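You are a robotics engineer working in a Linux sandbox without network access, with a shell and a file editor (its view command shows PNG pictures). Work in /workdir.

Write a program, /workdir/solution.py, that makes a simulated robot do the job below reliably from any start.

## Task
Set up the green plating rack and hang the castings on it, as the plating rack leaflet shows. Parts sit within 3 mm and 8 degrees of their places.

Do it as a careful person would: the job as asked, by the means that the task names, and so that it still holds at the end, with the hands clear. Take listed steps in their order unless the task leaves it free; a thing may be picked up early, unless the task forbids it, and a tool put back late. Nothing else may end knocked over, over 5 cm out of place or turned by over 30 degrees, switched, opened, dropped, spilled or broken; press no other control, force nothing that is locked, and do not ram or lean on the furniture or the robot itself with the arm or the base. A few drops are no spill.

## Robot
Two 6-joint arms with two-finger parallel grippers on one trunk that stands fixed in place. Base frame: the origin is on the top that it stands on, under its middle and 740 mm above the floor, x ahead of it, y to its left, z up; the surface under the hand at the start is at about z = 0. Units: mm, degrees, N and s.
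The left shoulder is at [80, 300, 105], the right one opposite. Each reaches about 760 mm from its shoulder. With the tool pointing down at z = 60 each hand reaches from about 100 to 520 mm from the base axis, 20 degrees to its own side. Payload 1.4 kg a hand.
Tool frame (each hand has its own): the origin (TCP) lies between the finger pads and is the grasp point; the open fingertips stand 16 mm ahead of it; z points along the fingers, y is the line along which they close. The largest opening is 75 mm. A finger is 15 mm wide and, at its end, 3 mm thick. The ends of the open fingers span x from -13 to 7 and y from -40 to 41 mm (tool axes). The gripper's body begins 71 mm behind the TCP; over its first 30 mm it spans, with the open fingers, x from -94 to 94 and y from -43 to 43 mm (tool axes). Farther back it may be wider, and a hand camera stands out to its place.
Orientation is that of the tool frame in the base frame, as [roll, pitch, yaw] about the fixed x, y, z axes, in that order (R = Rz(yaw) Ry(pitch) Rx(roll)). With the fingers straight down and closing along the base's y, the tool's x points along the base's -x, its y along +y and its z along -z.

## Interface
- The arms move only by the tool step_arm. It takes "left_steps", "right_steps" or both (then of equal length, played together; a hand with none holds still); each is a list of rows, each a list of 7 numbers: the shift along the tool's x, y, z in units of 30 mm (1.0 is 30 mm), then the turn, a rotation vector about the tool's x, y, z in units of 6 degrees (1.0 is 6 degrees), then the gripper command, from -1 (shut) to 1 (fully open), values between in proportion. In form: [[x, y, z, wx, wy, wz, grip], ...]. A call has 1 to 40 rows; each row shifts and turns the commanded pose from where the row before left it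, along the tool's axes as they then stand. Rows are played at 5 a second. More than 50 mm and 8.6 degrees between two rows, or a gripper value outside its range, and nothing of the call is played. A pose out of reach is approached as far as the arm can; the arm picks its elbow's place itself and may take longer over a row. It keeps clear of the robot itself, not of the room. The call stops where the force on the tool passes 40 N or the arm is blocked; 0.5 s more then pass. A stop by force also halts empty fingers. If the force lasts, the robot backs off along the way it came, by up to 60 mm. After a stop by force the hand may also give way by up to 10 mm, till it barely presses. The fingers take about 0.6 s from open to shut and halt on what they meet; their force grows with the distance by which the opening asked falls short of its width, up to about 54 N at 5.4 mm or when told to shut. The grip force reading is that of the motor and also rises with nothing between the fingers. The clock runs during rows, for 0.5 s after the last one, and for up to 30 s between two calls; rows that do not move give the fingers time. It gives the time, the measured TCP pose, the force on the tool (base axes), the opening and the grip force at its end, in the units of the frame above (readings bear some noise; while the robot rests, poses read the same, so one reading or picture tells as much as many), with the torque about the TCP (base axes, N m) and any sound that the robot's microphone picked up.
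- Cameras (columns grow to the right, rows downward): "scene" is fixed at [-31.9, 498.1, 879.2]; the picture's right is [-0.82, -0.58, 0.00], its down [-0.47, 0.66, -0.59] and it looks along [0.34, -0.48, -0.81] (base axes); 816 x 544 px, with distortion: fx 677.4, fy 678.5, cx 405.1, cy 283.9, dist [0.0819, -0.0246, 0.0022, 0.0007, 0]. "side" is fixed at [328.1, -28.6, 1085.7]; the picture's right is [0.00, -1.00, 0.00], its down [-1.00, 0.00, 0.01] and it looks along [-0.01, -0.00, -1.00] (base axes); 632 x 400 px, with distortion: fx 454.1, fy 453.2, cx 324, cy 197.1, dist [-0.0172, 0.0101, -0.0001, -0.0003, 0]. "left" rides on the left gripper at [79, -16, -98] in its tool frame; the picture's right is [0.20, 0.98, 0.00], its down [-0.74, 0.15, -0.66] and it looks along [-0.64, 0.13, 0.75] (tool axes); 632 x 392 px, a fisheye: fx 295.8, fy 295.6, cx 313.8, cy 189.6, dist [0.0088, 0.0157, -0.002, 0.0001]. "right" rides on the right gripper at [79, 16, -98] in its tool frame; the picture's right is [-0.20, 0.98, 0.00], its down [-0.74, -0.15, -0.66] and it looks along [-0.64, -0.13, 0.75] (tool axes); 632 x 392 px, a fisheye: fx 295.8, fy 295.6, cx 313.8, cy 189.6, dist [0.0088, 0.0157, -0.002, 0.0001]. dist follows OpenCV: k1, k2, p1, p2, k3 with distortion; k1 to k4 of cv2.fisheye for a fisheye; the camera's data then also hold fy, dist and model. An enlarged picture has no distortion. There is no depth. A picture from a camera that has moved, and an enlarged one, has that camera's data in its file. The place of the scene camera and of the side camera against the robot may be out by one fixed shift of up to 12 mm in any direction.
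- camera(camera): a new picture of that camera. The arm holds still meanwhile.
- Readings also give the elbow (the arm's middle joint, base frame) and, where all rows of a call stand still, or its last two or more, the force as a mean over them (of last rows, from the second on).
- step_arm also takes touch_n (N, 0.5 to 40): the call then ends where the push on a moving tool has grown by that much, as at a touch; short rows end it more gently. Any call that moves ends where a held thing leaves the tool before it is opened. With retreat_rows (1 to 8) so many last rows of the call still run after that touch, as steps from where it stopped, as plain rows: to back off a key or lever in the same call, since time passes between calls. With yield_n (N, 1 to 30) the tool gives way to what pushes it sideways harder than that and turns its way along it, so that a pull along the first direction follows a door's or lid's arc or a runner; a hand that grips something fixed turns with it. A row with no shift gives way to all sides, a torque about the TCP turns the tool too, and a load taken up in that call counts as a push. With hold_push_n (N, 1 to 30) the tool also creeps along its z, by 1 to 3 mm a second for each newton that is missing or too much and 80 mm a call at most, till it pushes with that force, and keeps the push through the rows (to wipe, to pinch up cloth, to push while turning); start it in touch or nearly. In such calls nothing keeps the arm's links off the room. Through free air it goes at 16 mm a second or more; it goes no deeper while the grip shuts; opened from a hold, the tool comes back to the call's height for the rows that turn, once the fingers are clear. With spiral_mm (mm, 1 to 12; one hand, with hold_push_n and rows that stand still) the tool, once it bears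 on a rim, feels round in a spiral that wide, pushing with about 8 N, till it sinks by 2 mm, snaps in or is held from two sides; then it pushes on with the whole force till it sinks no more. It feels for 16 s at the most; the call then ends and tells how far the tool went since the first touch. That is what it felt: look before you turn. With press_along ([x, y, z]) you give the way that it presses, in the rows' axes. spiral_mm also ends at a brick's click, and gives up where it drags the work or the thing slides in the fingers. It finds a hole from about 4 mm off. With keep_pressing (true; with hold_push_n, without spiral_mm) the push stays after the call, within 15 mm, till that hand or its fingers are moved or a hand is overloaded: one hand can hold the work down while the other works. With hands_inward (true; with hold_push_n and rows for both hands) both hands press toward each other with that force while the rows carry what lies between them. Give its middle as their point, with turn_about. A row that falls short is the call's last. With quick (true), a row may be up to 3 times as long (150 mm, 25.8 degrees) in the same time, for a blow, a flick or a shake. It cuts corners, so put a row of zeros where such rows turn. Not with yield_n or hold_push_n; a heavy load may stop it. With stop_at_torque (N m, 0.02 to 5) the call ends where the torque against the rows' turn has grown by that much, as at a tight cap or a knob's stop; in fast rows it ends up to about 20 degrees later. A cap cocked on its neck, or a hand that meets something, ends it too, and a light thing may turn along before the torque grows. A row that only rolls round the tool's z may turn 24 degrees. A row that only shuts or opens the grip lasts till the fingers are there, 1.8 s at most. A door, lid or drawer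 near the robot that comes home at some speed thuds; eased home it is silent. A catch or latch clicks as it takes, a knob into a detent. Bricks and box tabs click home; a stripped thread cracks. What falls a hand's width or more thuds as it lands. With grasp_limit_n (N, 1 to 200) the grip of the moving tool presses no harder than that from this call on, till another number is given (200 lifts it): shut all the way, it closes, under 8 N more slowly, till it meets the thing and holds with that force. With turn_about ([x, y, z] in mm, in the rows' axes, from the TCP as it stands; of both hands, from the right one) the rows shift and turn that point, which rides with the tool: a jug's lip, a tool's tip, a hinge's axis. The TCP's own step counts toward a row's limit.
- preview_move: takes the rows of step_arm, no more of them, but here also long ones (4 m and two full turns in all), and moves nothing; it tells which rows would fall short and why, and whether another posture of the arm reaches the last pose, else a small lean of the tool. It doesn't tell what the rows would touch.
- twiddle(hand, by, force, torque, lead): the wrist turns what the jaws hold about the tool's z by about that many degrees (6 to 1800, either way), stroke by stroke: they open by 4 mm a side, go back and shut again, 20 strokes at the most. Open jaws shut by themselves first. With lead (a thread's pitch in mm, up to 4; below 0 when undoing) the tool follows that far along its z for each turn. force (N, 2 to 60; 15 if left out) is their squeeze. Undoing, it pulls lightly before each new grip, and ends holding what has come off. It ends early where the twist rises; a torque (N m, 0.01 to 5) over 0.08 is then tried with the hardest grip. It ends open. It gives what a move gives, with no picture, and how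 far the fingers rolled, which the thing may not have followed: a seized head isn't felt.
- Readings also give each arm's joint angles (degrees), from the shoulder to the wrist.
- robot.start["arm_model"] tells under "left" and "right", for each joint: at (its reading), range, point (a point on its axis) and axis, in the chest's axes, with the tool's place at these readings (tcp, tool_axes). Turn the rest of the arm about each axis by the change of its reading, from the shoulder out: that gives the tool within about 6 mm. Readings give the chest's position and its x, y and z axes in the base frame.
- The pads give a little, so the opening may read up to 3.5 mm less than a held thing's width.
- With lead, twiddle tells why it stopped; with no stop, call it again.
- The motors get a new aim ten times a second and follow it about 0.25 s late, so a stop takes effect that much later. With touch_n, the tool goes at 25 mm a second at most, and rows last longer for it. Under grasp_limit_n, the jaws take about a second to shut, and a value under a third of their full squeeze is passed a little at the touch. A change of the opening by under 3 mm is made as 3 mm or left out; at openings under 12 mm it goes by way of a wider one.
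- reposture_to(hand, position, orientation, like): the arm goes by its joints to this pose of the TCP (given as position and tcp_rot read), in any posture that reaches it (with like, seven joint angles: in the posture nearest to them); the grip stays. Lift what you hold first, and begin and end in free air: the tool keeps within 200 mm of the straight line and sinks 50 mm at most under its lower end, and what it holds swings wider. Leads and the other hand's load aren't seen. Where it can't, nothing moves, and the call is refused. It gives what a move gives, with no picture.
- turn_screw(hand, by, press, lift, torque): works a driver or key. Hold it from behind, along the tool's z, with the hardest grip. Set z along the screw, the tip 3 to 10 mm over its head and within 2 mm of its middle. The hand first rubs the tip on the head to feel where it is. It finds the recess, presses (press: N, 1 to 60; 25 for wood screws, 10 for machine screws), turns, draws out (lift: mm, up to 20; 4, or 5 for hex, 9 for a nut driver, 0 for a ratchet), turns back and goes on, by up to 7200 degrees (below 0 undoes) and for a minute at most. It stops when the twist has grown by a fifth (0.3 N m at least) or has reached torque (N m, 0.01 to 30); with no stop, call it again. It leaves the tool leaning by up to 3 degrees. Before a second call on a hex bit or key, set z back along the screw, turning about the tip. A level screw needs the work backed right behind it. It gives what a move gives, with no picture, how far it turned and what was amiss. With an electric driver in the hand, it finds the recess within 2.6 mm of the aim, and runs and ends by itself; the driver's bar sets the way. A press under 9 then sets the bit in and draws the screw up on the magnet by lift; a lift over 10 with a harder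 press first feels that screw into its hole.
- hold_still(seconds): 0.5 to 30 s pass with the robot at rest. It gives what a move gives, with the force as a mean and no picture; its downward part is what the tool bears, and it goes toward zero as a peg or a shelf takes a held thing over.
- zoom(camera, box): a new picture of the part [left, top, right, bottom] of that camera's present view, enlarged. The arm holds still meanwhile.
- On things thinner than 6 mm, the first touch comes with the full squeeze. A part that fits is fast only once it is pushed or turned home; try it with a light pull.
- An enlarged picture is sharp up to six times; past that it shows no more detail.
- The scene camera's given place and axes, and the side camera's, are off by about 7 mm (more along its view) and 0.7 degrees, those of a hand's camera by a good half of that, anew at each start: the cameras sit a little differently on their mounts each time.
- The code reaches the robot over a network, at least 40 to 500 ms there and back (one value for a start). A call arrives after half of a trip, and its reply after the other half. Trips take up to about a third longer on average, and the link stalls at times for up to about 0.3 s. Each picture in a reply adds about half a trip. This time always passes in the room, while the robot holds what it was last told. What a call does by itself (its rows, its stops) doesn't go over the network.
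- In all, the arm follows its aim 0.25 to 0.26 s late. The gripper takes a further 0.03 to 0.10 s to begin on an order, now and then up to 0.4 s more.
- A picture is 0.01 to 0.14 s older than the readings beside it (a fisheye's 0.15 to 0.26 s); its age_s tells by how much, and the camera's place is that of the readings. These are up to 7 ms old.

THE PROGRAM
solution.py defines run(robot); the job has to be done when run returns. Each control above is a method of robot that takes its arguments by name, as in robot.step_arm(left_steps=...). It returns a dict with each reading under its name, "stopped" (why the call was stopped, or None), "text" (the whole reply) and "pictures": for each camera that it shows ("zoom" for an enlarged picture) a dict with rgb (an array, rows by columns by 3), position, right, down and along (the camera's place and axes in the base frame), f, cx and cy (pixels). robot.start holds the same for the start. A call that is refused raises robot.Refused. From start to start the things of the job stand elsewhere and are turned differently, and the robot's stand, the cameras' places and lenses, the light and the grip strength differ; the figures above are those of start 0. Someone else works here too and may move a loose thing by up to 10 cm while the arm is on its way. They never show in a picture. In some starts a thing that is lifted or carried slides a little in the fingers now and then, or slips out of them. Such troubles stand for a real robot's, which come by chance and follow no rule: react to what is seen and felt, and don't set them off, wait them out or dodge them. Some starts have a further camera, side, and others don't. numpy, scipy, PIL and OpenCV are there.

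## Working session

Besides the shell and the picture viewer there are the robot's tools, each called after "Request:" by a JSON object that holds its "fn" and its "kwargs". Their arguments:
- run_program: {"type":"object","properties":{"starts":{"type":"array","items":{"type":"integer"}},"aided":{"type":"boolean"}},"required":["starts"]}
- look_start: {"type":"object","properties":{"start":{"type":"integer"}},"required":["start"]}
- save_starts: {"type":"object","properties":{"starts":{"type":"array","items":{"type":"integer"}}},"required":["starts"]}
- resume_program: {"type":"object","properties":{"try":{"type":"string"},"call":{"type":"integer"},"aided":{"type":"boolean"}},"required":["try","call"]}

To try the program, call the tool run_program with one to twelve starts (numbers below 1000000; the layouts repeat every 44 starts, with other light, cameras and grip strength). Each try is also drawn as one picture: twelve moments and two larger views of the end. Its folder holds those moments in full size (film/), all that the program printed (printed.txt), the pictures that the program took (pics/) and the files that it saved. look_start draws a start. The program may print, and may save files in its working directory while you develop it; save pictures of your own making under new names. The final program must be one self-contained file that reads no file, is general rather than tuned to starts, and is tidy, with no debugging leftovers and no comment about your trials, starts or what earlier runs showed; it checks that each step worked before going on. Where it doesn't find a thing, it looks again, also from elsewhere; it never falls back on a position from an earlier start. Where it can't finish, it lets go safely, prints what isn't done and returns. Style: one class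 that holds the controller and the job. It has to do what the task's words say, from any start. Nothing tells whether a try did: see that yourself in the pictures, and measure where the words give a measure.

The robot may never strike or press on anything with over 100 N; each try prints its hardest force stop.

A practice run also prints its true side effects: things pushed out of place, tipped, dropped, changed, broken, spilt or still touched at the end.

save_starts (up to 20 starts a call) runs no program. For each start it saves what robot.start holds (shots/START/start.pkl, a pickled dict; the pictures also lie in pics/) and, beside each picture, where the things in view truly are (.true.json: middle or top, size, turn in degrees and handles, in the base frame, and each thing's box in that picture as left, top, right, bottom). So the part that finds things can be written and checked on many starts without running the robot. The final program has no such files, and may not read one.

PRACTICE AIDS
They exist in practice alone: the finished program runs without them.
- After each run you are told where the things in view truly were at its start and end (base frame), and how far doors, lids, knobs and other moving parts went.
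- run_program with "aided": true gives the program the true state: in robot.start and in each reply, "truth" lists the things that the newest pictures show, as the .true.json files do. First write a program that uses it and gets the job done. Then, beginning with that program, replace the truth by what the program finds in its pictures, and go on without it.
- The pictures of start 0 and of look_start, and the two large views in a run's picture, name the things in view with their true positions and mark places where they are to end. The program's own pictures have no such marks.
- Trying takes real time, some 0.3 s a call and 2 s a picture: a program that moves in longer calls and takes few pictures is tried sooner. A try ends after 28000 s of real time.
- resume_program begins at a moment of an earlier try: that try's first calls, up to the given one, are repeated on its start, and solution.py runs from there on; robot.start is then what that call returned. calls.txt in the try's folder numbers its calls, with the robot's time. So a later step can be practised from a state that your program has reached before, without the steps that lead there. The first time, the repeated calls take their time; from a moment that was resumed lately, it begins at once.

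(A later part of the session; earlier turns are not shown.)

View /workdir/m.png

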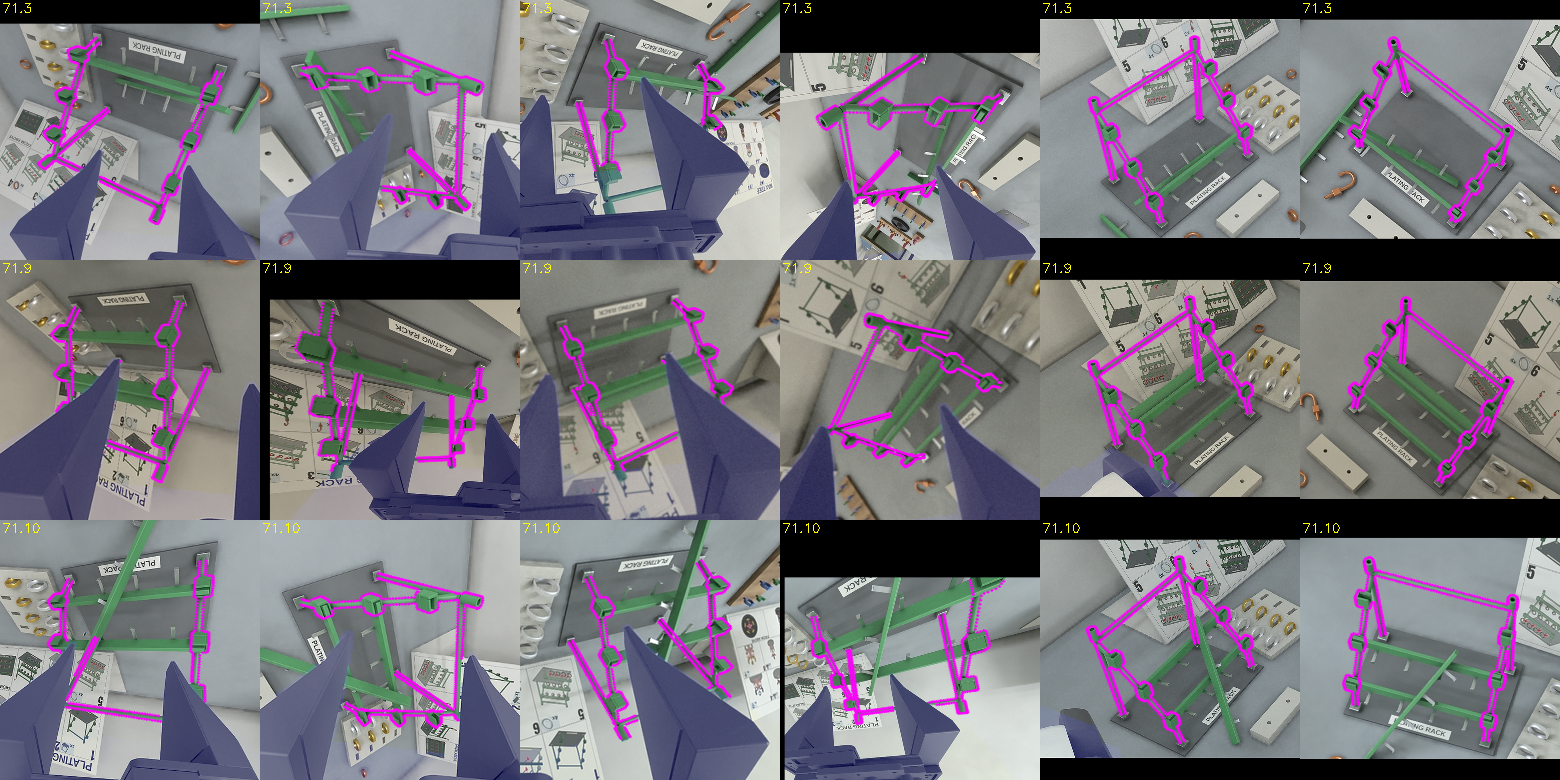

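```bash
cd /workdir && cat > e1.py <<'EOF'
from ed import rep, span
rep('''def likeliest(fits,''','''def joint_fit(views, masks, shape, guess, cov, reaches=(5, 4, 3, 3)):
    """Fits a shape's pose to one view after another."""
    known, hits, count = Bag(pose=guess, cov=cov), 0, 0
    for view, hidden in zip(views, masks):
        found = fit(view, shape, known.pose, known.cov, hidden, reaches, known.pose)
        known = found if found.count > 25 and found.score > GOOD_SCORE[shape.colour] else known
        hits, count = hits + found.score * found.count, count + found.count
    return Bag(pose=known.pose, score=hits / (count + 10), count=count)


def likeliest(fits,''')
span('''        guesses, results = [thing.on_rack], []''','''        for view, hidden in zip(views, masks):
            if shape.colour == 'silver' and''','''        guesses, cov = [thing.on_rack], spread([1, .6, .3, *SEAT_PLAY[thing.kind]])
        if thing.kind in RADIUS:
            guesses = [thing.seat.pose @ frame(x, .6, rz=yaw) for x in np.linspace(-6, 6, 9) for yaw in (0, -14, 14)]
        results = [joint_fit(views, masks, shape, self.rack.pose @ guess, cov) for guess in guesses]
''')
rep('''def rack_guesses(view, unseen=0.):''','''def green_line(views, masks, rack):
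    """A pose whose y runs along the bar's length, reaching over the rack, that has the most unexplained green."""
    greens = [tint(view, 'green') > .1 for view in views]
    ballots = [cv2.GaussianBlur(np.float32((3 * green - 2) * (hidden == 0)), (0, 0), 1.2)
               + cv2.GaussianBlur(np.float32(green), (0, 0), 3.) / 4 for green, hidden in zip(greens, masks)]

    def votes(points):
        return sum(sample(ballot, project(view, apply(rack, points))) for view, ballot in zip(views, ballots))

    cells = np.mgrid[-130:130:4., -170:170:4., 4:230:4.].transpose(1, 2, 3, 0)
    cells = np.vstack([layer[votes(layer) > 1.8] for layer in cells] + [[0, 0, 0], UP])
    a, b = np.random.default_rng(0).choice(cells, (2, 3000))
    lines = a[:, None] + unit(b - a)[:, None] * np.arange(-232, 233, 4)[:, None]
    tally, over = (ndimage.uniform_filter1d(np.float32(values), 57, mode='constant') for values in (
        np.where(lines[..., 2] > 0, votes(lines), -4), (abs(lines) < PLATE)[..., :2].all(-1)))
    tally *= (over > .05) * (norm(b - a, axis=1)[:, None] > 40)
    line, middle = np.unravel_index(tally.argmax(), tally.shape)
    x, y, z = unit(b - a)[line]
    pose = frame(*lines[line, middle], rz=np.degrees(np.arctan2(-x, y))) @ frame(rx=np.degrees(np.arcsin(z)))
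    return rack @ pose if tally.max() > .25 * len(views) else None


def fallen_bar(views, masks, line):
    """The fit for a bar that lies along this line, whichever way its prongs point."""
    def refined(shape, pose, sigmas):
        rough = joint_fit(views, masks, shape, pose, spread(sigmas), (8, 6, 4))
        return joint_fit(views, masks, shape, rough.pose, spread(sigmas))

    def prongs_show(pose):
        return sum(support(view, SHAPES['prongs'], pose, hidden) + prong_tips_show(view, pose, hidden) / 2
                   for view, hidden in zip(views, masks))

    bodies = [refined(SHAPES['bar'], line @ frame(ry=roll), [3, 4, 3, 1.5, 12, 1.5]) for roll in range(0, 180, 20)]
    body = max(bodies, key=lambda found: found.score)
    poses = [body.pose @ frame(y=shift, rz=turn) @ frame(ry=roll)
             for shift in np.arange(-18, 19, 2) for turn in (0, 180) for roll in (0, 180)]
    return refined(CLOSE_UPS['bar'], max(poses, key=prongs_show), [1, 2, 1, .5, 4, .5])


def rack_guesses(view, unseen=0.):''')
EOF
python3 e1.py; sed -i "s/co_name!='remeasure'/co_name!='joint_fit'/" src/dbg.txt; cat > f1.py <<'EOF'
from ff import *
ims=[];R={};NS='ns' in sys.argv
for c in [a for a in sys.argv[1:] if a!='ns'] or CASES:
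    j=case(c);V=[v for v in j.vv[::-1] if not(NS and v.name=='side')];M=[j.masked(v) for v in V];t=time.time();l=green_line(V,M,j.rack.pose);t1=time.time()
    if l is None: print(c,'none');continue
    f=fallen_bar(V,M,l);m=apply(f.pose,[-11,0,0]);T=min(j.truth,key=lambda t:norm(t['centre']-m));R[c]=f.pose
    ps=lambda pose:[round(sum(support(v,SHAPES['prongs'],pose,h) for v,h in zip(V,M)),1),round(sum(prong_tips_show(v,pose,h) for v,h in zip(V,M)),1)]
    print(c,'sc %.2f n%d'%(f.score,f.count),'err',(m-T['centre']).round(),'%.0f+%.0fs'%(t1-t,time.time()-t1),np.array([ps(f.pose@frame(rz=a)@frame(ry=b)) for a in(0,180) for b in(0,180)]).T.ravel())
    ims+=[over(v,[(CLOSE_UPS['bar'],f.pose)],260,hidden=h,txt=c) for v,h in list(zip(V,M))[:2]]
show(ims,6)
if not sys.argv[1:]: pickle.dump(R,open('fallen.pkl','wb'))
EOF
python3 f1.py
```

```text
70.0 sc 0.95 n1866 err [-5.  5.  0.] 0+1s [11.2  3.3  3.4  6.5  0.   0.   0.   0. ]
71.3 sc 0.94 n1404 err [2. 1. 1.] 0+1s [11.5  2.3  2.8  3.8  0.   0.   0.   0. ]
71.5 none
71.8 sc 0.95 n1007 err [ 5.  7. -0.] 0+1s [ 9.7  3.9  5.4  4.3  0.  -1.4 -0.   0. ]
71.16 sc 0.84 n768 err [  7. -12.   1.] 0+1s [ 7.7  0.4  5.6  1.3 -3.5  0.   0.   0.3]
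71.20 none
71.36 sc 0.91 n1601 err [ 9. -6.  0.] 0+1s [ 9.   5.6  4.6  4.6  0.1  0.   0.  -1.5]
71.4 sc 0.89 n1036 err [ 2. -2. -0.] 0+1s [ 9.2  5.1  4.4  5.4  1.3  0.   0.  -0.3]
71.6 sc 0.90 n1468 err [ 7. -9.  0.] 0+1s [10.9  5.8  3.6  6.8  0.7  0.   0.  -0.7]
71.7 none
71.9 sc 0.91 n809 err [-7.  4.  0.] 0+1s [ 7.6  1.8  5.3  0.   0.  -1.7 -3.2  0. ]
71.10 sc 0.92 n1172 err [-4.  2.  5.] 0+1s [10.7  1.7  2.   5.9  0.   0.   0.   0. ]
71.11 sc 0.91 n1856 err [-5. -5.  1.] 0+1s [11.   1.5  1.7  6.4  0.   0.   0.   0. ]
```

View /workdir/m.png

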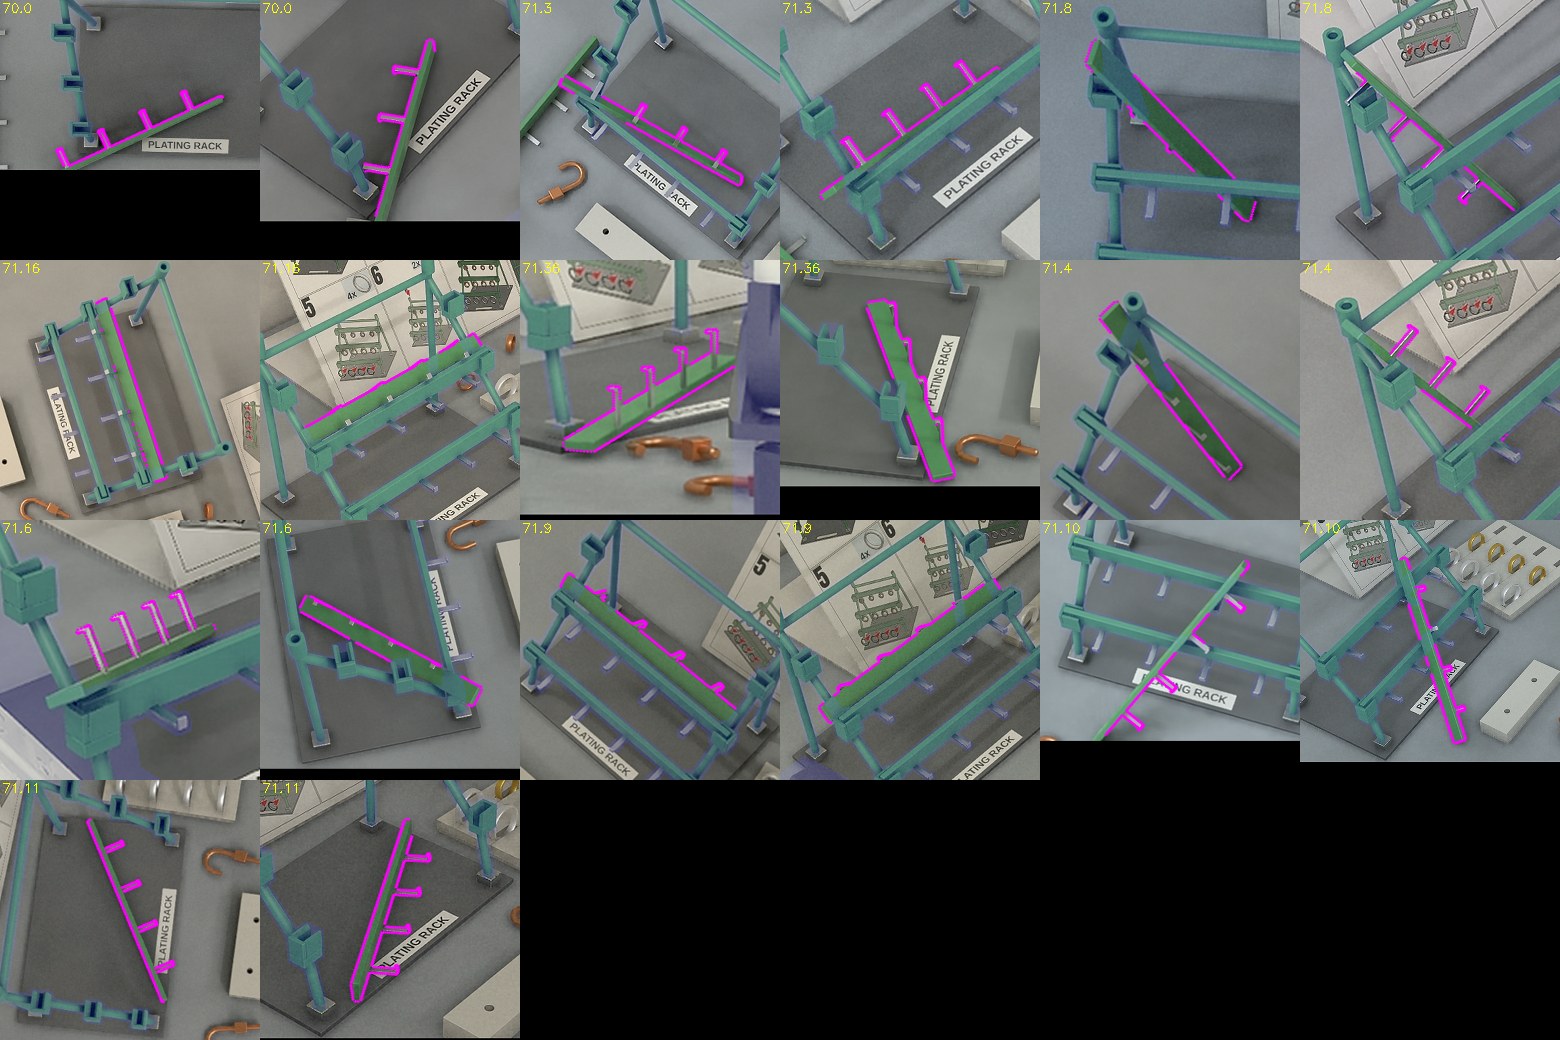

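```bash
cd /workdir && python3 - <<'EOF'
from ff import *
R=pickle.load(open('fallen.pkl','rb'))
for c in R:
    D=pickle.load(open(rundir(c)+'/dbg.pkl','rb'));j=job(D);r=next(t for t in D['truth'] if 'frame' in t['name']);T=frame(*r['centre'][:2],rz=r['yaw']+90);P=inv(j.rack.pose)@R[c]
    m=apply(T@P,[-11,0,0]);t=min([t for t in D['truth'] if 'bar' in t['name']],key=lambda t:norm(t['centre']-m));b=SHAPES['bar'].balls
    print(c,(m-t['centre']).round(),'ends',apply(P,[[0,-115,0],[0,115,0]]).round().ravel(),'prongs',-P[:3,0].round(1),'top',P[:3,2].round(1),'gaps',j.gaps(np.c_[apply(R[c],b[:,:3]),b[:,3]],MAST)[[0,5]].round(1),len(j.seated('bar')))
EOF
```

```text
70.0 [-0.  1.  0.] ends [ -18.  -42.   15. -120.  165.   14.] prongs [0.9 0.4 0. ] top [ 0. -0. -1.] gaps [ 5.1 10. ] 0
71.3 [-1.  0.  1.] ends [-12. -71.  15. -59. 139.  95.] prongs [ 0.8 -0.   0.5] top [ 0.5  0.4 -0.8] gaps [ 8.3 10. ] 1
71.8 [ 0. -1. -0.] ends [ -3.  17.   8.  41. 112. 213.] prongs [ 0.1  0.9 -0.4] top [-1.   0.1  0.1] gaps [ 6.1 10. ] 2
71.16 [ 1. -0.  1.] ends [   1.  113.  131.    1. -117.  130.] prongs [-0.7 -0.   0.7] top [-0.7  0.  -0.7] gaps [10. 10.] 2
71.36 [0. 0. 0.] ends [   0.  -81.    9. -101.  126.    8.] prongs [-0.  0.  1.] top [0.9 0.4 0. ] gaps [ 5.1 10. ] 0
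71.4 [-0. -0. -0.] ends [ 37.  14.   7.  49. 119. 211.] prongs [-0.1 -0.9  0.5] top [ 1.  -0.1  0. ] gaps [ 5.3 10. ] 2
71.6 [-0.  0.  0.] ends [ 58. -38.  11. -74. 132.  94.] prongs [0.5 0.  0.8] top [ 0.6  0.7 -0.4] gaps [ 7.3 10. ] 1
71.9 [-0.  0.  0.] ends [   2. -109.  128.    1.  121.  128.] prongs [ 0.8  0.  -0.7] top [-0.7 -0.  -0.8] gaps [10. 10.] 2
71.10 [-0. -0.  0.] ends [  -8.  -46.  154. -149.   62.    8.] prongs [-0.3 -0.9 -0.4] top [-0.7 -0.1  0.7] gaps [ 2.7 10. ] 2
71.11 [ 1. -0.  1.] ends [  29. -120.   14.  -82.   82.   14.] prongs [-0.9 -0.5  0.1] top [0.1 0.  1. ] gaps [ 4.7 10. ] 0
```

```bash
cd /workdir; python3 - <<'EOF'
import glob,re
import numpy as np
R=[]
for f in glob.glob('/workdir/runs/*/log.txt'):
    if int(f.split('/')[-2][:3])<40: continue
    L=open(f).read().split('\n');g=None
    for i,l in enumerate(L):
        if l.endswith('plan bar'): g=None
        m=re.search(r'-> (left|right) .* grasp \[([^\]]*)\]',l)
        if m: g=np.array(m[2].split(),float) if 'plan bar' in L[i-1] else None;w=None
        m=re.search(r'grip 0 ([\d.]+)',l)
        if m: w=float(m[1])
        m=re.search(r'sight_held cbar \S+ sc ([\d.]+) n\d+ \[([^\]]*)\]',l)
        if m and g is not None:
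            n=0
            while 'sight_held cbar' in L[i+n]: n+=1
            R.append((abs(g[1]),w,n,float(m[1]),np.abs(np.array(m[2].split(),float)[3:]).max(),f.split('/')[-2]));g=None
for r in sorted(R):
    if r[0]>72 or r[2]>1 or r[1]>10: print(np.round(r[:5],1),r[5])
print(len(R))
EOF
```

```text
[ 0.  17.3  1.   1.   0.5] 054_start106
[ 3.  17.1  1.   1.   4.3] 065_start549
[ 3.  17.1  1.   1.   0.3] 055_start158
[ 3.  17.2  1.   0.9  0.6] 040_start23
[ 3.  17.2  1.   1.   0.6] 041_start23
[ 3.  17.4  1.   0.9  5.3] 054_start112
[ 5.   5.3 11.   0.6  0.2] 052_start43
[ 7.  17.   1.   0.9  3.7] 054_start110
[47.  17.   1.   1.   0.9] 068_start12
[52.  17.2  1.   1.   0.7] 068_start12
[52.  17.2  1.   1.   1.4] 054_start99
[55.  16.9  1.   0.9  0.4] 041_start23
[55.  17.   1.   1.   1.2] 068_start37
[55.  17.   1.   1.   3.1] 054_start106
[55.  17.   1.   1.   0.5] 054_start106
[55.  17.1  1.   0.9  0.8] 051_start43
[55.  17.1  1.   0.9  2. ] 064_start530
[55.  17.1  1.   1.   0.5] 065_start531
[55.  17.1  1.   1.   1.1] 064_start530
[55.  17.1  1.   1.   0.9] 068_start18
[55.  17.1  1.   1.   3.7] 065_start541
[55.  17.1  1.   1.   0.4] 052_start43
[55.  17.1  1.   1.   0.3] 053_start103
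[55.  17.1  1.   1.   0.7] 064_start530
[55.  17.1  1.   1.   0.2] 057_start208
[55.  17.2  1.   0.9  4.9] 054_start99
[55.  17.2  1.   0.9  1.4] 054_start112
[55.  17.2  1.   0.9  0.4] 055_start154
[55.  17.2  1.   0.9  0.9] 041_start23
[55.  17.2  1.   1.   4.7] 041_start23
[55.  17.2  1.   1.   0.9] 057_start199
[55.  17.2  1.   1.   3.5] 065_start534
[55.  17.2  1.   1.   3.8] 041_start23
[55.  17.2  1.   1.   0.6] 068_start12
[55.  17.2  1.   1.   0.3] 068_start2
[55.  17.2  1.   1.   1.1] 041_start23
[55.  17.2  1.   1.   1.5] 054_start99
[55.  17.3  1.   1.   1.1] 057_start219
[55.  17.4  1.   1.   0.8] 041_start23
[55.  17.9 11.   0.4  3.8] 054_start112
[56.  17.2  1.   1.   0.3] 068_start37
[56.  17.2  1.   1.   1. ] 068_start2
[56.  17.2  1.   1.   4.2] 065_start531
[56.  17.3  1.   0.9  0.6] 054_start106
[62.  17.   1.   0.9  1.3] 054_start109
[62.  17.   1.   0.9  0.7] 054_start109
[62.  17.1  1.   1.   0.4] 068_start18
[62.  17.2  1.   0.8  0.8] 068_start2
[99.  17.   1.   0.9  1.3] 068_start12
[99.  17.   1.   0.9  3.8] 065_start534
[99.  17.2  1.   0.8  0.4] 054_start99
[99.  17.8  1.   0.6  2.4] 054_start106
[103.    5.2  11.    0.    0. ] 054_start112
[107.   17.    1.    1.    0.8] 054_start109
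[107.   17.    3.    0.    2.1] 054_start109
[107.   17.   11.    0.    1.4] 054_start109
[107.   17.   11.    0.    1.8] 054_start109
[1.07e+02 1.70e+01 1.10e+01 1.00e-01 3.10e+00] 054_start109
[107.   17.   11.    0.2   1.4] 054_start109
[107.   17.1   1.    1.    1.1] 068_start36
[107.   17.2   1.    1.    0.8] 068_start36
[112.    5.2   1.    0.8   0.5] 053_start93
[112.    5.3   1.    0.8   0.3] 068_start5
[112.    5.3   1.    0.9   0.3] 071_start5
468
```

```bash
cd /workdir && cat > f2.py <<'EOF'
from ff import *
R=pickle.load(open('fallen.pkl','rb'))
G=[]
for roll,along,end,tilt,lean in itertools.product((0,-90,180,90),(0,52,-52,102,-102),(1,-1),range(-75,91,15),(0,-22,22)):
    w=18 if roll%180 else 6;g=grasp(frame(0,end*along,ry=roll)@frame(rz=-90*end),tilt,1,13.5,w,abs(along)/30+abs(tilt-10)/25+abs(lean)/8,frame(rx=lean));g.key=roll,along,end,tilt,lean;G.append(g)
for c in R:
    j=case(c);j.note('bar',R[c]);bar=j.things[-1];O=[];t=time.time();others=j.robot_balls([])
    for arm,g in itertools.product(j.arms,G):
        poses=np.array([bar.pose@g.pose@frame(z=-b) for b in(0,15,36)]);path=angles_for(arm.side,poses)-j.errors[arm.part][:6]
        if leeway(path).min()<0: continue
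        path+=j.solve(arm,poses[0])-path[0]
        if leeway(path).min()<2 or j.body_gap(arm,path[0])<0: continue
        room=min(j.gap(j.body_balls(arm,q,p,g.width+12+4*bool(g.key[4])),others,(),3.) for q,p in zip(path,poses))
        if room>-1.5: O.append((round(g.cost-room,1),arm.name[0],g.key,round(room,1),round(leeway(path).min())))
    O.sort();S=[o for o in O if not o[2][4]];print(c,len(O),len(S),'%.0fs'%(time.time()-t),str((S or O)[:3]).replace('np.float64',''))
EOF
python3 f2.py
```

```text
70.0 48 10 1s [((-2.6), 'l', (180, 0, 1, 0, 0), (3.0), 23), ((-1.1), 'l', (180, -52, 1, 15, 0), (3.0), 37), ((-0.5), 'l', (180, -52, 1, 30, 0), (3.0), 57)]
71.3 33 12 2s [((0.6), 'l', (180, 102, 1, 15, 0), (3.0), 25), ((0.6), 'r', (180, -102, -1, 15, 0), (3.0), 54), ((0.8), 'l', (180, 102, 1, 0, 0), (3.0), 18)]
71.8 25 7 1s [((0.6), 'l', (0, -102, -1, 15, 0), (3.0), 5), ((0.8), 'l', (0, -102, -1, 0, 0), (3.0), 11), ((1.4), 'l', (0, -102, -1, -15, 0), (3.0), 15)]
71.16 0 0 2s []
71.36 10 8 2s [((-0.3), 'l', (-90, 0, 1, 15, 0), (0.5), 36), ((0.5), 'l', (-90, 52, 1, 0, 0), (1.6), 23), ((1.2), 'l', (-90, 0, 1, 30, 0), (-0.4), 49)]
71.4 16 5 1s [((0.8), 'l', (180, -102, -1, 0, 0), (3.0), 11), ((1.4), 'l', (180, -102, -1, -15, 0), (3.0), 16), ((2.0), 'l', (180, -102, -1, -30, 0), (3.0), 23)]
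71.6 50 18 2s [((1.2), 'l', (180, 102, 1, 30, 0), (3.0), 29), ((1.3), 'l', (180, 102, 1, 15, 0), (2.3), 23), ((1.8), 'l', (180, 102, 1, 45, 0), (3.0), 20)]
71.9 0 0 2s []
71.10 137 62 1s [((-2.8), 'l', (0, 0, 1, 15, 0), (3.0), 34), ((-2.8), 'r', (0, 0, -1, 15, 0), (3.0), 22), ((-2.8), 'r', (0, 0, 1, 15, 0), (3.0), 26)]
71.11 36 6 2s [((-2.2), 'l', (0, 0, 1, 30, 0), (3.0), 51), ((-1.6), 'l', (0, 0, 1, 45, 0), (3.0), 64), ((-1.1), 'l', (0, 52, 1, 15, 0), (3.0), 30)]
```

```bash
cd /workdir && sed -e "s/^for c in R:/for c,drop in itertools.product(('71.16','71.9'),(0,1)):/" -e "s/j=case(c);/j=case(c);drop and j.forget(j.seats[1].thing);/" -e "s/room>-1.5/room>-6/" -e "s/(S or O)\[:3\]/S[:2]+sorted(O,key=lambda o:-o[3])[:3]/" -e "s/(0,-22,22)/(0,-22,22,-35,35)/" -e "s/g.width+12+4\*bool(g.key\[4\])/g.width+10/" f2.py > f3.py; python3 f3.py
```

```text
71.16 198 39 3s [((4.5), 'r', (-90, 0, 1, 15, 0), (-4.3), 54), ((4.6), 'l', (-90, 0, -1, 0, 0), (-4.2), 38), ((7.6), 'l', (-90, 0, -1, 15, -35), (-3.0), 6), ((9.3), 'l', (-90, 52, -1, 15, -35), (-3.0), 9), ((7.7), 'r', (-90, 0, 1, 15, 35), (-3.1), 4)]
71.16 223 43 3s [((-2.8), 'l', (-90, 0, -1, 15, 0), (3.0), 53), ((-2.8), 'r', (-90, 0, 1, 15, 0), (3.0), 54), ((-2.8), 'l', (-90, 0, -1, 15, 0), (3.0), 53), ((-2.8), 'r', (-90, 0, 1, 15, 0), (3.0), 54), ((-2.6), 'l', (-90, 0, -1, 0, 0), (3.0), 38)]
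71.9 213 38 3s [((4.5), 'l', (90, 0, 1, 0, 0), (-4.1), 42), ((4.5), 'r', (90, 0, -1, 0, 0), (-4.1), 39), ((4.8), 'l', (180, 0, 1, 30, 35), (0.4), 9), ((6.5), 'l', (180, -52, 1, 30, 35), (0.4), 9), ((7.2), 'r', (180, 52, -1, 30, -35), (-0.3), 6)]
71.9 232 42 3s [((-2.8), 'l', (90, 0, 1, 15, 0), (3.0), 49), ((-2.8), 'r', (90, 0, -1, 15, 0), (3.0), 54), ((-2.8), 'l', (90, 0, 1, 15, 0), (3.0), 49), ((-2.8), 'r', (90, 0, -1, 15, 0), (3.0), 54), ((-2.6), 'l', (90, 0, 1, 0, 0), (3.0), 42)]
```

```bash
cd /workdir && cat > e1.py <<'EOF'
from ed import rep, span
rep('''CLOSE_UPS = {**SHAPES, 'bar': bar_shape(True, True)}
''','''CLOSE_UPS = {**SHAPES, 'bar': bar_shape(True, True)}
RACK_HULL = ConvexHull(np.vstack([SHAPES['frame'].balls[:, :3], CORNERS * PLATE])).equations
''')
rep('''    if kind != 'bar' or way.width > 10 or abs(pose[2, 0]) < .9:
''','''    if kind == 'bar' and way.width > 10 and way.pose[0, 2] < 0 and pose[2, 2] > .9:
        return pose @ frame(-25, 0, -9, ry=-55) @ frame(25, 0, 9)
    if kind != 'bar' or way.width > 10 or abs(pose[2, 0]) < .9:
''')
rep('''so that it comes to lie at `pose`.  A bar or hook held by its faces topples over."""''','''so that it comes to lie at `pose`, if need be by toppling over."""''')
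rep('''def likenesses(kind):''','''@functools.lru_cache
def salvage_grasps():
    """Grasps on a fallen bar from all sides, also by its corners; it is set down as if held by the `level` one."""
    def one(roll, along, end, tilt, aside):
        askew, width = np.radians(2 * roll), abs(frame(ry=roll)[0, [0, 2]]) @ [6, 18]
        cost = abs(along) / 30 + abs(tilt - 10) / 20 + abs(aside) / 4 + 3 * abs(np.sin(askew))
        return grasp(frame(0, end * along, ry=roll) @ frame(rz=-90 * end), tilt, 1, 13.5 - 4 * abs(np.sin(askew)),
                     width, cost, frame(y=aside))

    ways = itertools.product((0, 50, 90, 130, 180, -130, -90, -50), (0, 52, -52, 102, -102), (1, -1), range(-75, 91, 15))
    return [Bag(**vars(one(roll, along, end, tilt, aside)),
                level=one(90 * round(roll / 90), along, end, np.clip(tilt, -12, 30), 0))
            for roll, along, end, tilt in ways for aside in (0, -4, 4)]


def likenesses(kind):''')
rep('''    # ------------------------------------------------------------ the job

''','''    # ------------------------------------------------------------ a bar that has fallen into the rack

    def room_at(self, arm, tool, opening, load=np.zeros((0, 4)), enough=3.):
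        """The gaps around a hand at this pose and around the balls of its load, which is then the fallen bar."""
        q = angles_for(arm.side, tool) - self.errors[arm.part][:6]
        if leeway(q) < 3 or self.body_gap(arm, q) < 0:
            return np.full(1, -99.)
        balls = np.vstack([self.body_balls(arm, q, tool, opening), np.c_[apply(tool, load[:, :3]), load[:, 3]]])
        return self.gaps(balls, MAST, [self.fallen] * bool(len(load)), enough)

    def escape(self, arm, grasp, margin):
        """Tool poses that bring the fallen bar, held so, out of the frame; None if a random search finds none."""
        rng, balls, start = np.random.default_rng(len(self.tries)), SHAPES['bar'].balls, self.fallen.pose @ grasp.pose
        load = np.c_[apply(inv(grasp.pose), balls[:, :3]), balls[:, 3]]
        first_gaps = np.minimum(self.room_at(arm, start, grasp.width, load), 1)
        nodes = [Bag(way=[start], length=0, cost=99.)]
        for _ in range(300):
            node = cheapest(nodes)
            node.cost += .3
            tool, length = node.way[-1], node.length
            pivot = inv(grasp.pose) @ frame(y=rng.uniform(-115, 115))
            motion = rng.normal(0, [1, 2, 1, .6, 1, .6]) * (rng.random(6) < .6) + np.r_[(tool @ pivot)[2, :3], 0, 0, 0]
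            motion *= 4 / (norm(motion[:3]) + norm(motion[3:] * [3, 1.5, 3]))
            step = pivot @ frame(*motion) @ inv(pivot)
            for _ in range(rng.integers(3, 25)):
                needed = np.minimum(first_gaps - 1 + (length + 4) * margin / 30, margin)
                if (self.room_at(arm, tool @ step, grasp.width, load, margin) < needed).any():
                    break
                tool, length = tool @ step, length + 4
                outside = (apply(inv(self.rack.pose) @ tool, load[:, :3]) @ RACK_HULL[:, :3].T + RACK_HULL[:, 3]).max(1)
                if outside.min() > 15:
                    return Bag(way=node.way[1:] + [tool], cost=length / 60 + 25 / margin)
            if length > node.length:
                nodes.append(Bag(way=node.way + [tool], length=length,
                                 cost=np.maximum(15 - outside, 0).mean() + length / 15 + len(node.way) / 2))
        return None

    def best_salvage(self):
        """The best arm, grasp and way out for the fallen bar."""
        pose, holds, options = self.fallen.pose, [], []
        for arm, grasp in itertools.product(self.arms, salvage_grasps()):
            room = min(self.room_at(arm, pose @ grasp.pose @ frame(z=-back), grasp.width + SPARE_OPENING[True]).min()
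                       for back in STRAIGHT_IN)
            if room > -2.5:
                holds.append(Bag(arm=arm, grasp=grasp, tool=pose @ grasp.pose,
                                 cost=grasp.cost + self.tries_with(arm, grasp, pose) + (3 - room) ** 2 / 3))
        for _ in range(min(12, len(holds))):
            hold = cheapest(holds)
            if out := next(filter(None, (self.escape(hold.arm, hold.grasp, margin) for margin in (10, 6, 3))), None):
                options.append(Bag(**{**vars(hold), 'way': out.way, 'cost': hold.cost + out.cost}))
            if len(options) == 4:
                break
            for other in holds:  # the next one to try should be unlike this one
                other.cost += 3 * (other.arm is hold.arm) / (1 + norm(twist(inv(hold.tool) @ other.tool)) / 30)
        return cheapest(options)

    # ------------------------------------------------------------ the job

''')
rep('''BACK_OFF = 28.
''','''BACK_OFF = 28.
STRAIGHT_IN = (36, 15, 0)  # how far back along its fingers a hand pauses on its way to a bar on the rack
''')
rep("frame(z=-back) for back in (36, 15, 0)]","frame(z=-back) for back in STRAIGHT_IN]")
EOF
python3 e1.py; cat > f4.py <<'EOF'
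from ff import *
R=pickle.load(open('fallen.pkl','rb'))
K=[(*w,a) for w in itertools.product((0, 50, 90, 130, 180, -130, -90, -50), (0, 52, -52, 102, -102), (1, -1), range(-75, 91, 15)) for a in(0,-4,4)]
key=lambda g:K[[x is g for x in salvage_grasps()].index(True)]
def go(j,c):
    log=[];e=j.escape
    def esc(a,g,m):
        r=e(a,g,m);log.append(f'{a.name[0]}{m}:{len(r.way)}/{(r.cost-25/m)*60:.0f}' if r else '-');return r
    j.escape=esc;t=time.time();b=j.best_salvage();del j.escape
    print(c,'%.0fs'%(time.time()-t),' '.join(log).replace('- ','-'),b and (b.arm.name[0],key(b.grasp),round(float(b.cost),1)),flush=True);return b
if __name__=='__main__':
  for c in sys.argv[1:] or R:
    j=case(c);j.note('bar',R[c]);j.fallen=j.things[-1];go(j,c)
EOF
python3 f4.py
```

```text
70.0 4s l10:3/176 l10:3/176 l10:3/176 l10:3/176 ('l', (180, 0, 1, 0, 0), 5.9)
71.3 4s l10:10/248 r10:10/264 l10:11/240 r10:12/268 ('l', (180, 102, 1, 15, 0), 10.3)
71.8 5s l10:10/312 l10:10/312 r10:11/300 -l6:13/368 ('l', (0, -102, -1, 0, 0), 11.6)
71.16 5s r10:1/68 l10:1/68 r10:1/68 l10:2/64 ('r', (-130, 52, 1, 15, -4), 13.6)
71.36 4s l10:5/204 l10:5/276 r10:6/296 l10:5/204 ('l', (-90, 0, 1, 15, 0), 8.2)
71.4 5s l10:14/392 l10:13/408 l10:12/384 l10:14/392 ('l', (180, -102, -1, 0, 0), 12.9)
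71.6 5s r10:15/436 l10:13/376 l10:12/448 r10:12/524 ('l', (180, 102, 1, 15, 0), 12.5)
71.9 10s l10:8/124 ------r10:9/180 --l3:9/108 --r3:4/108 ('l', (130, 0, 1, 15, 4), 15.1)
71.10 3s l10:2/24 r10:2/24 r10:2/24 l10:2/24 ('l', (0, 0, 1, 15, 0), 3.1)
71.11 4s l10:8/380 r10:16/376 l10:10/384 l10:5/296 ('l', (0, 0, 1, 30, 0), 9.8)
```

```bash
cd /workdir && cat > e1.py <<'EOF'
from ed import rep, span
span('''    def room_at(self, arm, tool, opening, load''','''    # ------------------------------------------------------------ the job

''','''    def room_at(self, arm, tool, opening, load=np.zeros((0, 4)), enough=3.):
        """The gaps around a hand at this pose, and around the balls of the fallen bar if they are its load."""
        q = angles_for(arm.side, tool) - self.errors[arm.part][:6]
        if leeway(q) < 3 or self.body_gap(arm, q) < 0:
            return np.full(1, -99.)
        balls = np.vstack([self.body_balls(arm, q, tool, opening), np.c_[apply(tool, load[:, :3]), load[:, 3]]])
        return self.gaps(balls, MAST, [self.fallen] if len(load) else [], enough)

    def escape(self, arm, start, width, margin):
        """Tool poses that bring the fallen bar out of the frame by a margin; None if a random search finds none."""
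        hold, balls = inv(start) @ self.fallen.pose, SHAPES['bar'].balls
        load = np.c_[apply(hold, balls[:, :3]), balls[:, 3]]
        first_gaps = np.minimum(self.room_at(arm, start, width, load) - 1, 0)

        def has_room(tool):
            needed = first_gaps + margin * norm(apply(tool - start, load[:, :3]), axis=1).mean() / 30
            return (self.room_at(arm, tool, width, load, margin) >= np.minimum(needed, margin)).all()

        rng, nodes = np.random.default_rng(len(self.tries)), [Bag(way=[start], cost=99.)]
        for _ in range(300):
            node = cheapest(nodes)
            node.cost += .3
            pivot = node.way[-1] @ hold @ frame(y=rng.uniform(-115, 115))
            motion = rng.normal(0, [25, 50, 25, 15, 25, 15]) * (rng.random(6) < .6)
            goal = frame(z=rng.uniform(-10, 40)) @ pivot @ frame(*motion) @ inv(pivot) @ node.way[-1]
            way = node.way + list(itertools.takewhile(has_room, between(node.way[-1], goal, 4)))[-1:]
            depths = depths_in_rack(inv(self.rack.pose) @ way[-1] @ hold) + 15
            if depths.max() < 0:
                for k in range(len(way) - 2, 0, -1):
                    if all(map(has_room, between(way[k - 1], way[k + 1], 4))):
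                        del way[k]
                steps = [pose for leg in zip(way, way[1:]) for pose in between(*leg, 18)]
                return Bag(way=inv(self.rack.pose) @ steps, cost=len(steps) / 4 + 25 / margin)
            if len(way) > len(node.way):
                nodes.append(Bag(way=way, cost=np.maximum(depths, 0).mean() + 1.5 * len(way)))
        return self.escape(arm, start, width, margin - 3.5) if margin > 4 else None

    def best_salvage(self):
        """The best arm, grasp and way out for the fallen bar."""
        pose, holds, options = self.fallen.pose, [], []
        for arm, grasp in itertools.product(self.arms, salvage_grasps()):
            room = min(self.room_at(arm, pose @ grasp.pose @ frame(z=-back), grasp.width + SPARE_OPENING[True]).min()
                       for back in STRAIGHT_IN)
            if room > -2.5:
                holds.append(Bag(arm=arm, grasp=grasp, tool=pose @ grasp.pose, likeness=0.,
                                 cost=grasp.cost + self.tries_with(arm, grasp, pose) + (3 - room) ** 2 / 3))
        for _ in range(min(10, len(holds))):
            hold = min(holds, key=lambda option: option.cost + option.likeness)
            if out := self.escape(hold.arm, hold.tool, hold.grasp.width, 10.):
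                options.append(Bag(**{**vars(hold), 'way': out.way, 'cost': hold.cost + out.cost}))
            if len(options) == 4:
                break
            for other in holds:
                other.likeness += 8 * (other.arm is hold.arm) / (1 + norm(twist(inv(hold.tool) @ other.tool)) / 15)
        return cheapest(options)

    def draw_out(self, arm, way):
        """Follows a way, given in the rack's frame, step by step.  If the held bar catches, it is put back."""
        passed, arm.way_out = [self.tool_pose(arm)], []
        for pose in self.rack.pose @ way:
            self.glide(arm, [pose], 6., free=False)
            if norm((self.tool_pose(arm) - pose)[:3, 3]) > 10 and self.holds_well(arm):
                self.glide(arm, passed[::-1], 6., free=False)
                self.let_go(arm)
                raise Setback('the fallen bar catches on the rack')
            passed.append(pose)
        self.sight_held(arm)

    def salvage(self):
        """Sets the fallen bar on the table, or else the highest of the seated bars that may shut it in."""
        if plan := self.best_salvage():
            arm = plan.arm
            self.tries.append(Bag(kind='bar', arm=arm, grasp=plan.grasp, at=self.fallen.pose[:3, 3]))
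            self.pick(arm, self.fallen, plan.grasp, plan)
            arm.first_hold = inv(plan.grasp.level.pose)
            self.draw_out(arm, plan.way)
            for _ in range(3):  # it may have turned in the fingers and so be partly inside still
                if depths_in_rack(inv(self.rack.pose) @ self.fallen.pose).max() > 0 \\
                        and (out := self.escape(arm, self.tool_pose(arm), arm.width, 10.)):
                    self.draw_out(arm, out.way)
        elif bars := [seat for seat in self.seats[:2] if seat.thing and not self.bears_castings(seat)]:
            arm = self.take_hold(bars[-1])
            self.lift(arm)
        else:
            self.fallen, self.bar_lost = None, False
            return
        self.set_down(arm, self.free_places(arm.held))

''')
span('''@functools.lru_cache
def salvage_grasps():''','''def likenesses(kind):''','''def bar_grasp(roll, along, end, tilt, aside=0):
    """A grasp from any side of a bar, by its corners if that is not square with it, and so far off its middle."""
    slant = abs(np.sin(np.radians(2 * roll)))
    return grasp(frame(0, end * along, ry=roll) @ frame(rz=-90 * end), tilt, 1, 13.5 - 4 * slant,
                 abs(frame(ry=roll)[0, :3]) @ [6, 0, 18],
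                 abs(along) / 30 + abs(tilt - 10) / 20 + abs(aside) / 4 + 3 * slant, frame(y=aside))


@functools.lru_cache
def salvage_grasps():
    """The grasps for a bar that has fallen into the rack, each with a `level` one by which it can be set down."""
    ways = itertools.product((0, 50, 90, 130, 180, -130, -90, -50), (0, 52, -52, 102, -102), (1, -1), (0, -4, 4))
    return [Bag(**vars(bar_grasp(roll, along, end, tilt, aside)),
                level=bar_grasp(90 * round(roll / 90), along, end, np.clip(tilt, -12, 30)))
            for roll, along, end, aside in ways for tilt in range(-75, 91, 15)]


''')
rep('''def heading(pose):''','''def between(start, end, spacing):
    """The poses that lead straight from one pose to another, in steps that move a bar's end by about `spacing`."""
    change = twist(inv(start) @ end)
    shares = np.linspace(0, 1, 2 + int((norm(change[:3]) + 2.5 * norm(change[3:])) / spacing))[1:]
    return [start @ frame(*share * change) for share in shares]


def heading(pose):''')
rep('''def gap_to(shape, pose, balls, enough):''','''def depths_in_rack(pose):
    """How deep the points of a bar, at this pose in the rack's frame, lie within the frame's hull."""
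    return -(apply(pose, SHAPES['bar'].balls[:, :3]) @ RACK_HULL[:, :3].T + RACK_HULL[:, 3]).max(1)


def gap_to(shape, pose, balls, enough):''')
rep('''        self.busy = None
        self.in_doubt = True
''','''        self.busy = None
        self.bar_lost = False
        self.fallen = None  # a bar that has fallen into the rack
        self.in_doubt = True
''')
rep('''    bars = [seat('bar', frame(x, 0, top - POCKET_DEPTH + 9)) for x, top in POCKETS]
''','''    bars = []
    for x, top in POCKETS:
        bars.append(seat('bar', frame(x, 0, top - POCKET_DEPTH + 9), *bars[-1:]))
''')
rep("its pose in the rack's frame and the bar that it hangs on.","its pose in the rack's frame and the bar that it needs first.")
rep("return any(other.thing and other.base is seat for other in self.seats)","return any(other.thing and other.base is seat for other in self.seats if other.kind in RADIUS)")
rep('''            if thing.seat:
                thing.pose = self.rack.pose @ thing.on_rack''','''            if thing.seat or thing is self.fallen:
                thing.pose = self.rack.pose @ thing.on_rack''')
rep('''        self.in_doubt = True
        if thing.seat:
''','''        self.in_doubt = True
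        self.bar_lost |= thing.kind == 'bar'
        if thing.seat:
''')
rep('''    def clutter_at(self, point):''','''    def find_fallen_bar(self):
        """Looks for a lost bar in the rack, where it may lie anyhow or have dropped into its pockets."""
        views = self.views_all_round()[::-1]
        masks = [self.masked(view) for view in views]
        found = len(views) > 1 and self.missing('bar') and fallen_bar(views, masks, self.rack.pose)
        self.bar_lost = bool(found)
        if found:
            self.note('bar', found.pose)
            bar = self.fallen = self.things[-1]
            bar.on_rack = inv(self.rack.pose) @ found.pose
            for seat in self.seats[:len(POCKETS)]:
                if not seat.thing and (abs(twist(inv(seat.pose) @ bar.on_rack)) < [3, 3, 3, 2, 10, 2]).all():
                    bar.seat, seat.thing, self.fallen, self.bar_lost = seat, bar, None, False

    def clutter_at(self, point):''')
rep('''        self.overviews, self.in_doubt = [], False
''','''        self.overviews, self.in_doubt, self.fallen = [], False, None
''')
rep('''                self.check_rack()
''','''                self.check_rack()
                if self.bar_lost:
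                    self.find_fallen_bar()
''')
rep('''def fallen_bar(views, masks, line):
    """The fit for a bar that lies along this line, whichever way its prongs point."""
''','''def fallen_bar(views, masks, rack):
    """The fit for a bar that lies anyhow in the rack or on it; None if these views show none."""
    line = green_line(views, masks, rack)
    if line is None:
        return None

''')
rep('''    return refined(CLOSE_UPS['bar'], max(poses, key=prongs_show), [1, 2, 1, .5, 4, .5])
''','''    found = refined(CLOSE_UPS['bar'], max(poses, key=prongs_show), [1, 2, 1, .5, 4, .5])
    return found if found.score > .65 else None
''')
rep('''    def pick(self, arm, thing, grasp):''','''    def pick(self, arm, thing, grasp, reach=None):''')
rep('''        on_rack = thing.seat is not None
        reach = self.best_reach(arm, thing.kind, thing.pose, grasp, on_rack, thing)''','''        on_rack = thing.seat is not None or thing is self.fallen
        reach = reach or self.best_reach(arm, thing.kind, thing.pose, grasp, on_rack, thing)''')
rep('''        if self.in_doubt and seat.attempts > 1 and self.missing(seat.kind):  # a lost part may have ended in the seat
            self.review()
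            if seat.thing:
                return
''','''        if self.bar_lost and seat.kind == 'bar':
            self.survey()
            if self.fallen:
                self.salvage()
                return
        elif self.in_doubt and seat.attempts > 1 and self.missing(seat.kind):
            self.review()
        if seat.thing:  # a lost part has ended in the seat
            return
''')
rep("'look_closer'):","'look_closer','salvage','draw_out','find_fallen_bar'):")
rep('''    def inspect(s,arm,seat):''','''    def best_salvage(s):
        P=s.fallen.on_rack;L('  FALLEN',apply(P,[[0,-115,0],[0,115,0]]).round().ravel(),'prongs',-P[:3,0].round(1),'top',P[:3,2].round(1));D.mv.append(('fallen',P));p=super().best_salvage()
        K=list(itertools.product((0,50,90,130,180,-130,-90,-50),(0,52,-52,102,-102),(1,-1),(0,-4,4),range(-75,91,15)))
        if p: L('  SALV',p.arm.name,K[[x is p.grasp for x in salvage_grasps()].index(True)],len(p.way),round(p.cost,1))
        return p
    def glide(s,arm,poses,*a,**k):
        super().glide(arm,poses,*a,**k)
        if arm.held and arm.held is s.fallen: L('   gl',twist(inv(poses[-1])@s.tool_pose(arm)).round(1),arm.opening,D.last[arm.name+'_force'])
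    def inspect(s,arm,seat):''')
EOF
python3 e1.py; cat > f4.py <<'EOF'
from ff import *
import fake
R=pickle.load(open('fallen.pkl','rb'))
K=list(itertools.product((0,50,90,130,180,-130,-90,-50),(0,52,-52,102,-102),(1,-1),(0,-4,4),range(-75,91,15)))
key=lambda g:K[[x is g for x in salvage_grasps()].index(True)]
class F(fake.Fake):
    def survey(s):
        super().survey()
        if s.fallen and depths_in_rack(inv(s.rack.pose)@s.fallen.pose).max()<0: s.fallen.pose=s.set_aside[-1][1];s.fallen=None;s.bar_lost=False
    def best_salvage(s):
        b=super().best_salvage();fake.OUT.append(str(b and (b.arm.name[0],key(b.grasp),len(b.way),round(float(b.cost),1))).replace(' ',''));return b
def go(c,P):
    j=case(c);j.__class__=F;j.robot=fake.Rb();j.n=j.bad=0;j.tag='x';j.rng=np.random.default_rng(0);j.note('bar',j.rack.pose@P);j.fallen=j.things[-1];j.fallen.on_rack=P;j.bar_lost=True;fake.OUT.clear();t=time.time()
    j.seats[1].base,j.seats[2].base=j.seats[:2];S=j.seats[:1+len(j.seated('bar'))]
    try: j.complete(S);r=all(j.is_done(s) for s in S)
    except KeyError as e: r=e
    print(c,r,'%.0fs'%(time.time()-t),', '.join(fake.OUT)[:260],flush=True)
if __name__=='__main__':
  for c in sys.argv[1:] or R: go(c,inv(case(c).rack.pose)@R[c])
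EOF
python3 f4.py
```

```text
70.0 False 35s ('l',(180,0,1,0,0),10,5.5), via b, T b, via b, T b, via b, T b, via b, T b, via b, T b, via b, T b, via b, T b, via b, T b, via b, T b, via b, T b, via b
71.3 True 12s ('l',(180,-102,-1,0,-15),19,11.9), via b, T b
71.8 True 10s ('l',(0,-102,-1,0,0),24,12.4), via b, via b
71.16 True 10s ('r',(-130,52,1,-4,15),4,13.4), via b
71.36 False 19s ('l',(-90,0,1,0,15),10,7.3), via b, T b, via b, T b, via b, T b
71.4 True 11s ('l',(180,-102,-1,0,-30),23,13.7), via b
71.6 True 33s ('r',(-130,0,1,0,15),28,12.7), no clear way for the right arm, ('l',(180,102,1,0,15),16,12.2), via b
71.9 True 17s ('r',(130,52,-1,-4,15),11,16.3), via b
71.10 False 10s ('l',(0,0,1,0,15),6,4.2), via b
71.11 True 10s ('l',(0,52,1,0,15),19,9.2), via b
```

```bash
cd /workdir && cat > x.py <<'EOF'
from f4 import *
import f4
pl=F.plan
def plan(s,seat):
    p=pl(s,seat);print('  plan',p.thing.pose[:3,3].round(),(-p.thing.pose[:3,0]).round(1),p.arm.name,p.grasp.width,p.via is not None and (p.via[:3,3].round(),-p.via[:3,0].round(1),p.via[:3,1].round(1)),round(p.cost,1),seat.attempts)
    f4.J=s
    if seat.attempts>4: raise KeyError
    return p
F.plan=plan
for c in ('70.0','71.36','71.10'):
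    go(c,inv(case(c).rack.pose)@R[c]);print([(s.attempts,s.thing and np.round(f4.J.seat_miss(s),1)) for s in f4.J.seats[:3]],f4.J.open_table.sum())
EOF
python3 x.py | cut -c1-200
```

```text
  plan [260. 159.   3.] [-0. -0.  1.] left 18 (array([485., 360.,   3.]), array([-0., -0.,  1.]), array([-1.,  0.,  0.])) 75.5 3
  plan [486. 359.   3.] [-0. -0.  1.] left 18 (array([170., -40.,   3.]), array([-0., -0.,  1.]), array([-0.5,  0.9,  0. ])) 76.2 4
  plan [169. -41.   3.] [-0. -0.  1.] left 18 (array([485., 360.,   3.]), array([-0., -0.,  1.]), array([-1.,  0.,  0.])) 74.6 5
70.0  16s ('l',(180,0,1,0,0),10,5.5), via b, T b, via b, T b, via b, T b
[(5, None), (0, None), (0, None)] 30303
  plan [172.  40.   3.] [-0. -0.  1.] left 18 (array([170., -40.,   3.]), array([-0., -0.,  1.]), array([-0.5,  0.9,  0. ])) 43.5 3
  plan [173. -40.   3.] [-0. -0.  1.] left 18 (array([170.,   0.,   3.]), array([-0., -0.,  1.]), array([-0.9,  0.5,  0. ])) 40.2 4
  plan [172.  -0.   3.] [-0. -0.  1.] right 18 False 43.7 5
71.36  13s ('l',(-90,0,1,0,15),10,7.3), via b, T b, via b, T b, via b, T b
[(5, None), (0, None), (0, None)] 31852
  plan [217. -79.   9.] [-0.9 -0.5 -0. ] left 6 False 7.7 3
71.10 False 11s ('l',(0,0,1,0,15),6,4.2), via b
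[(1, array([1. , 1.3])), (1, array([0.9, 1. ])), (12, array([2.5, 0.1]))] 25942
```

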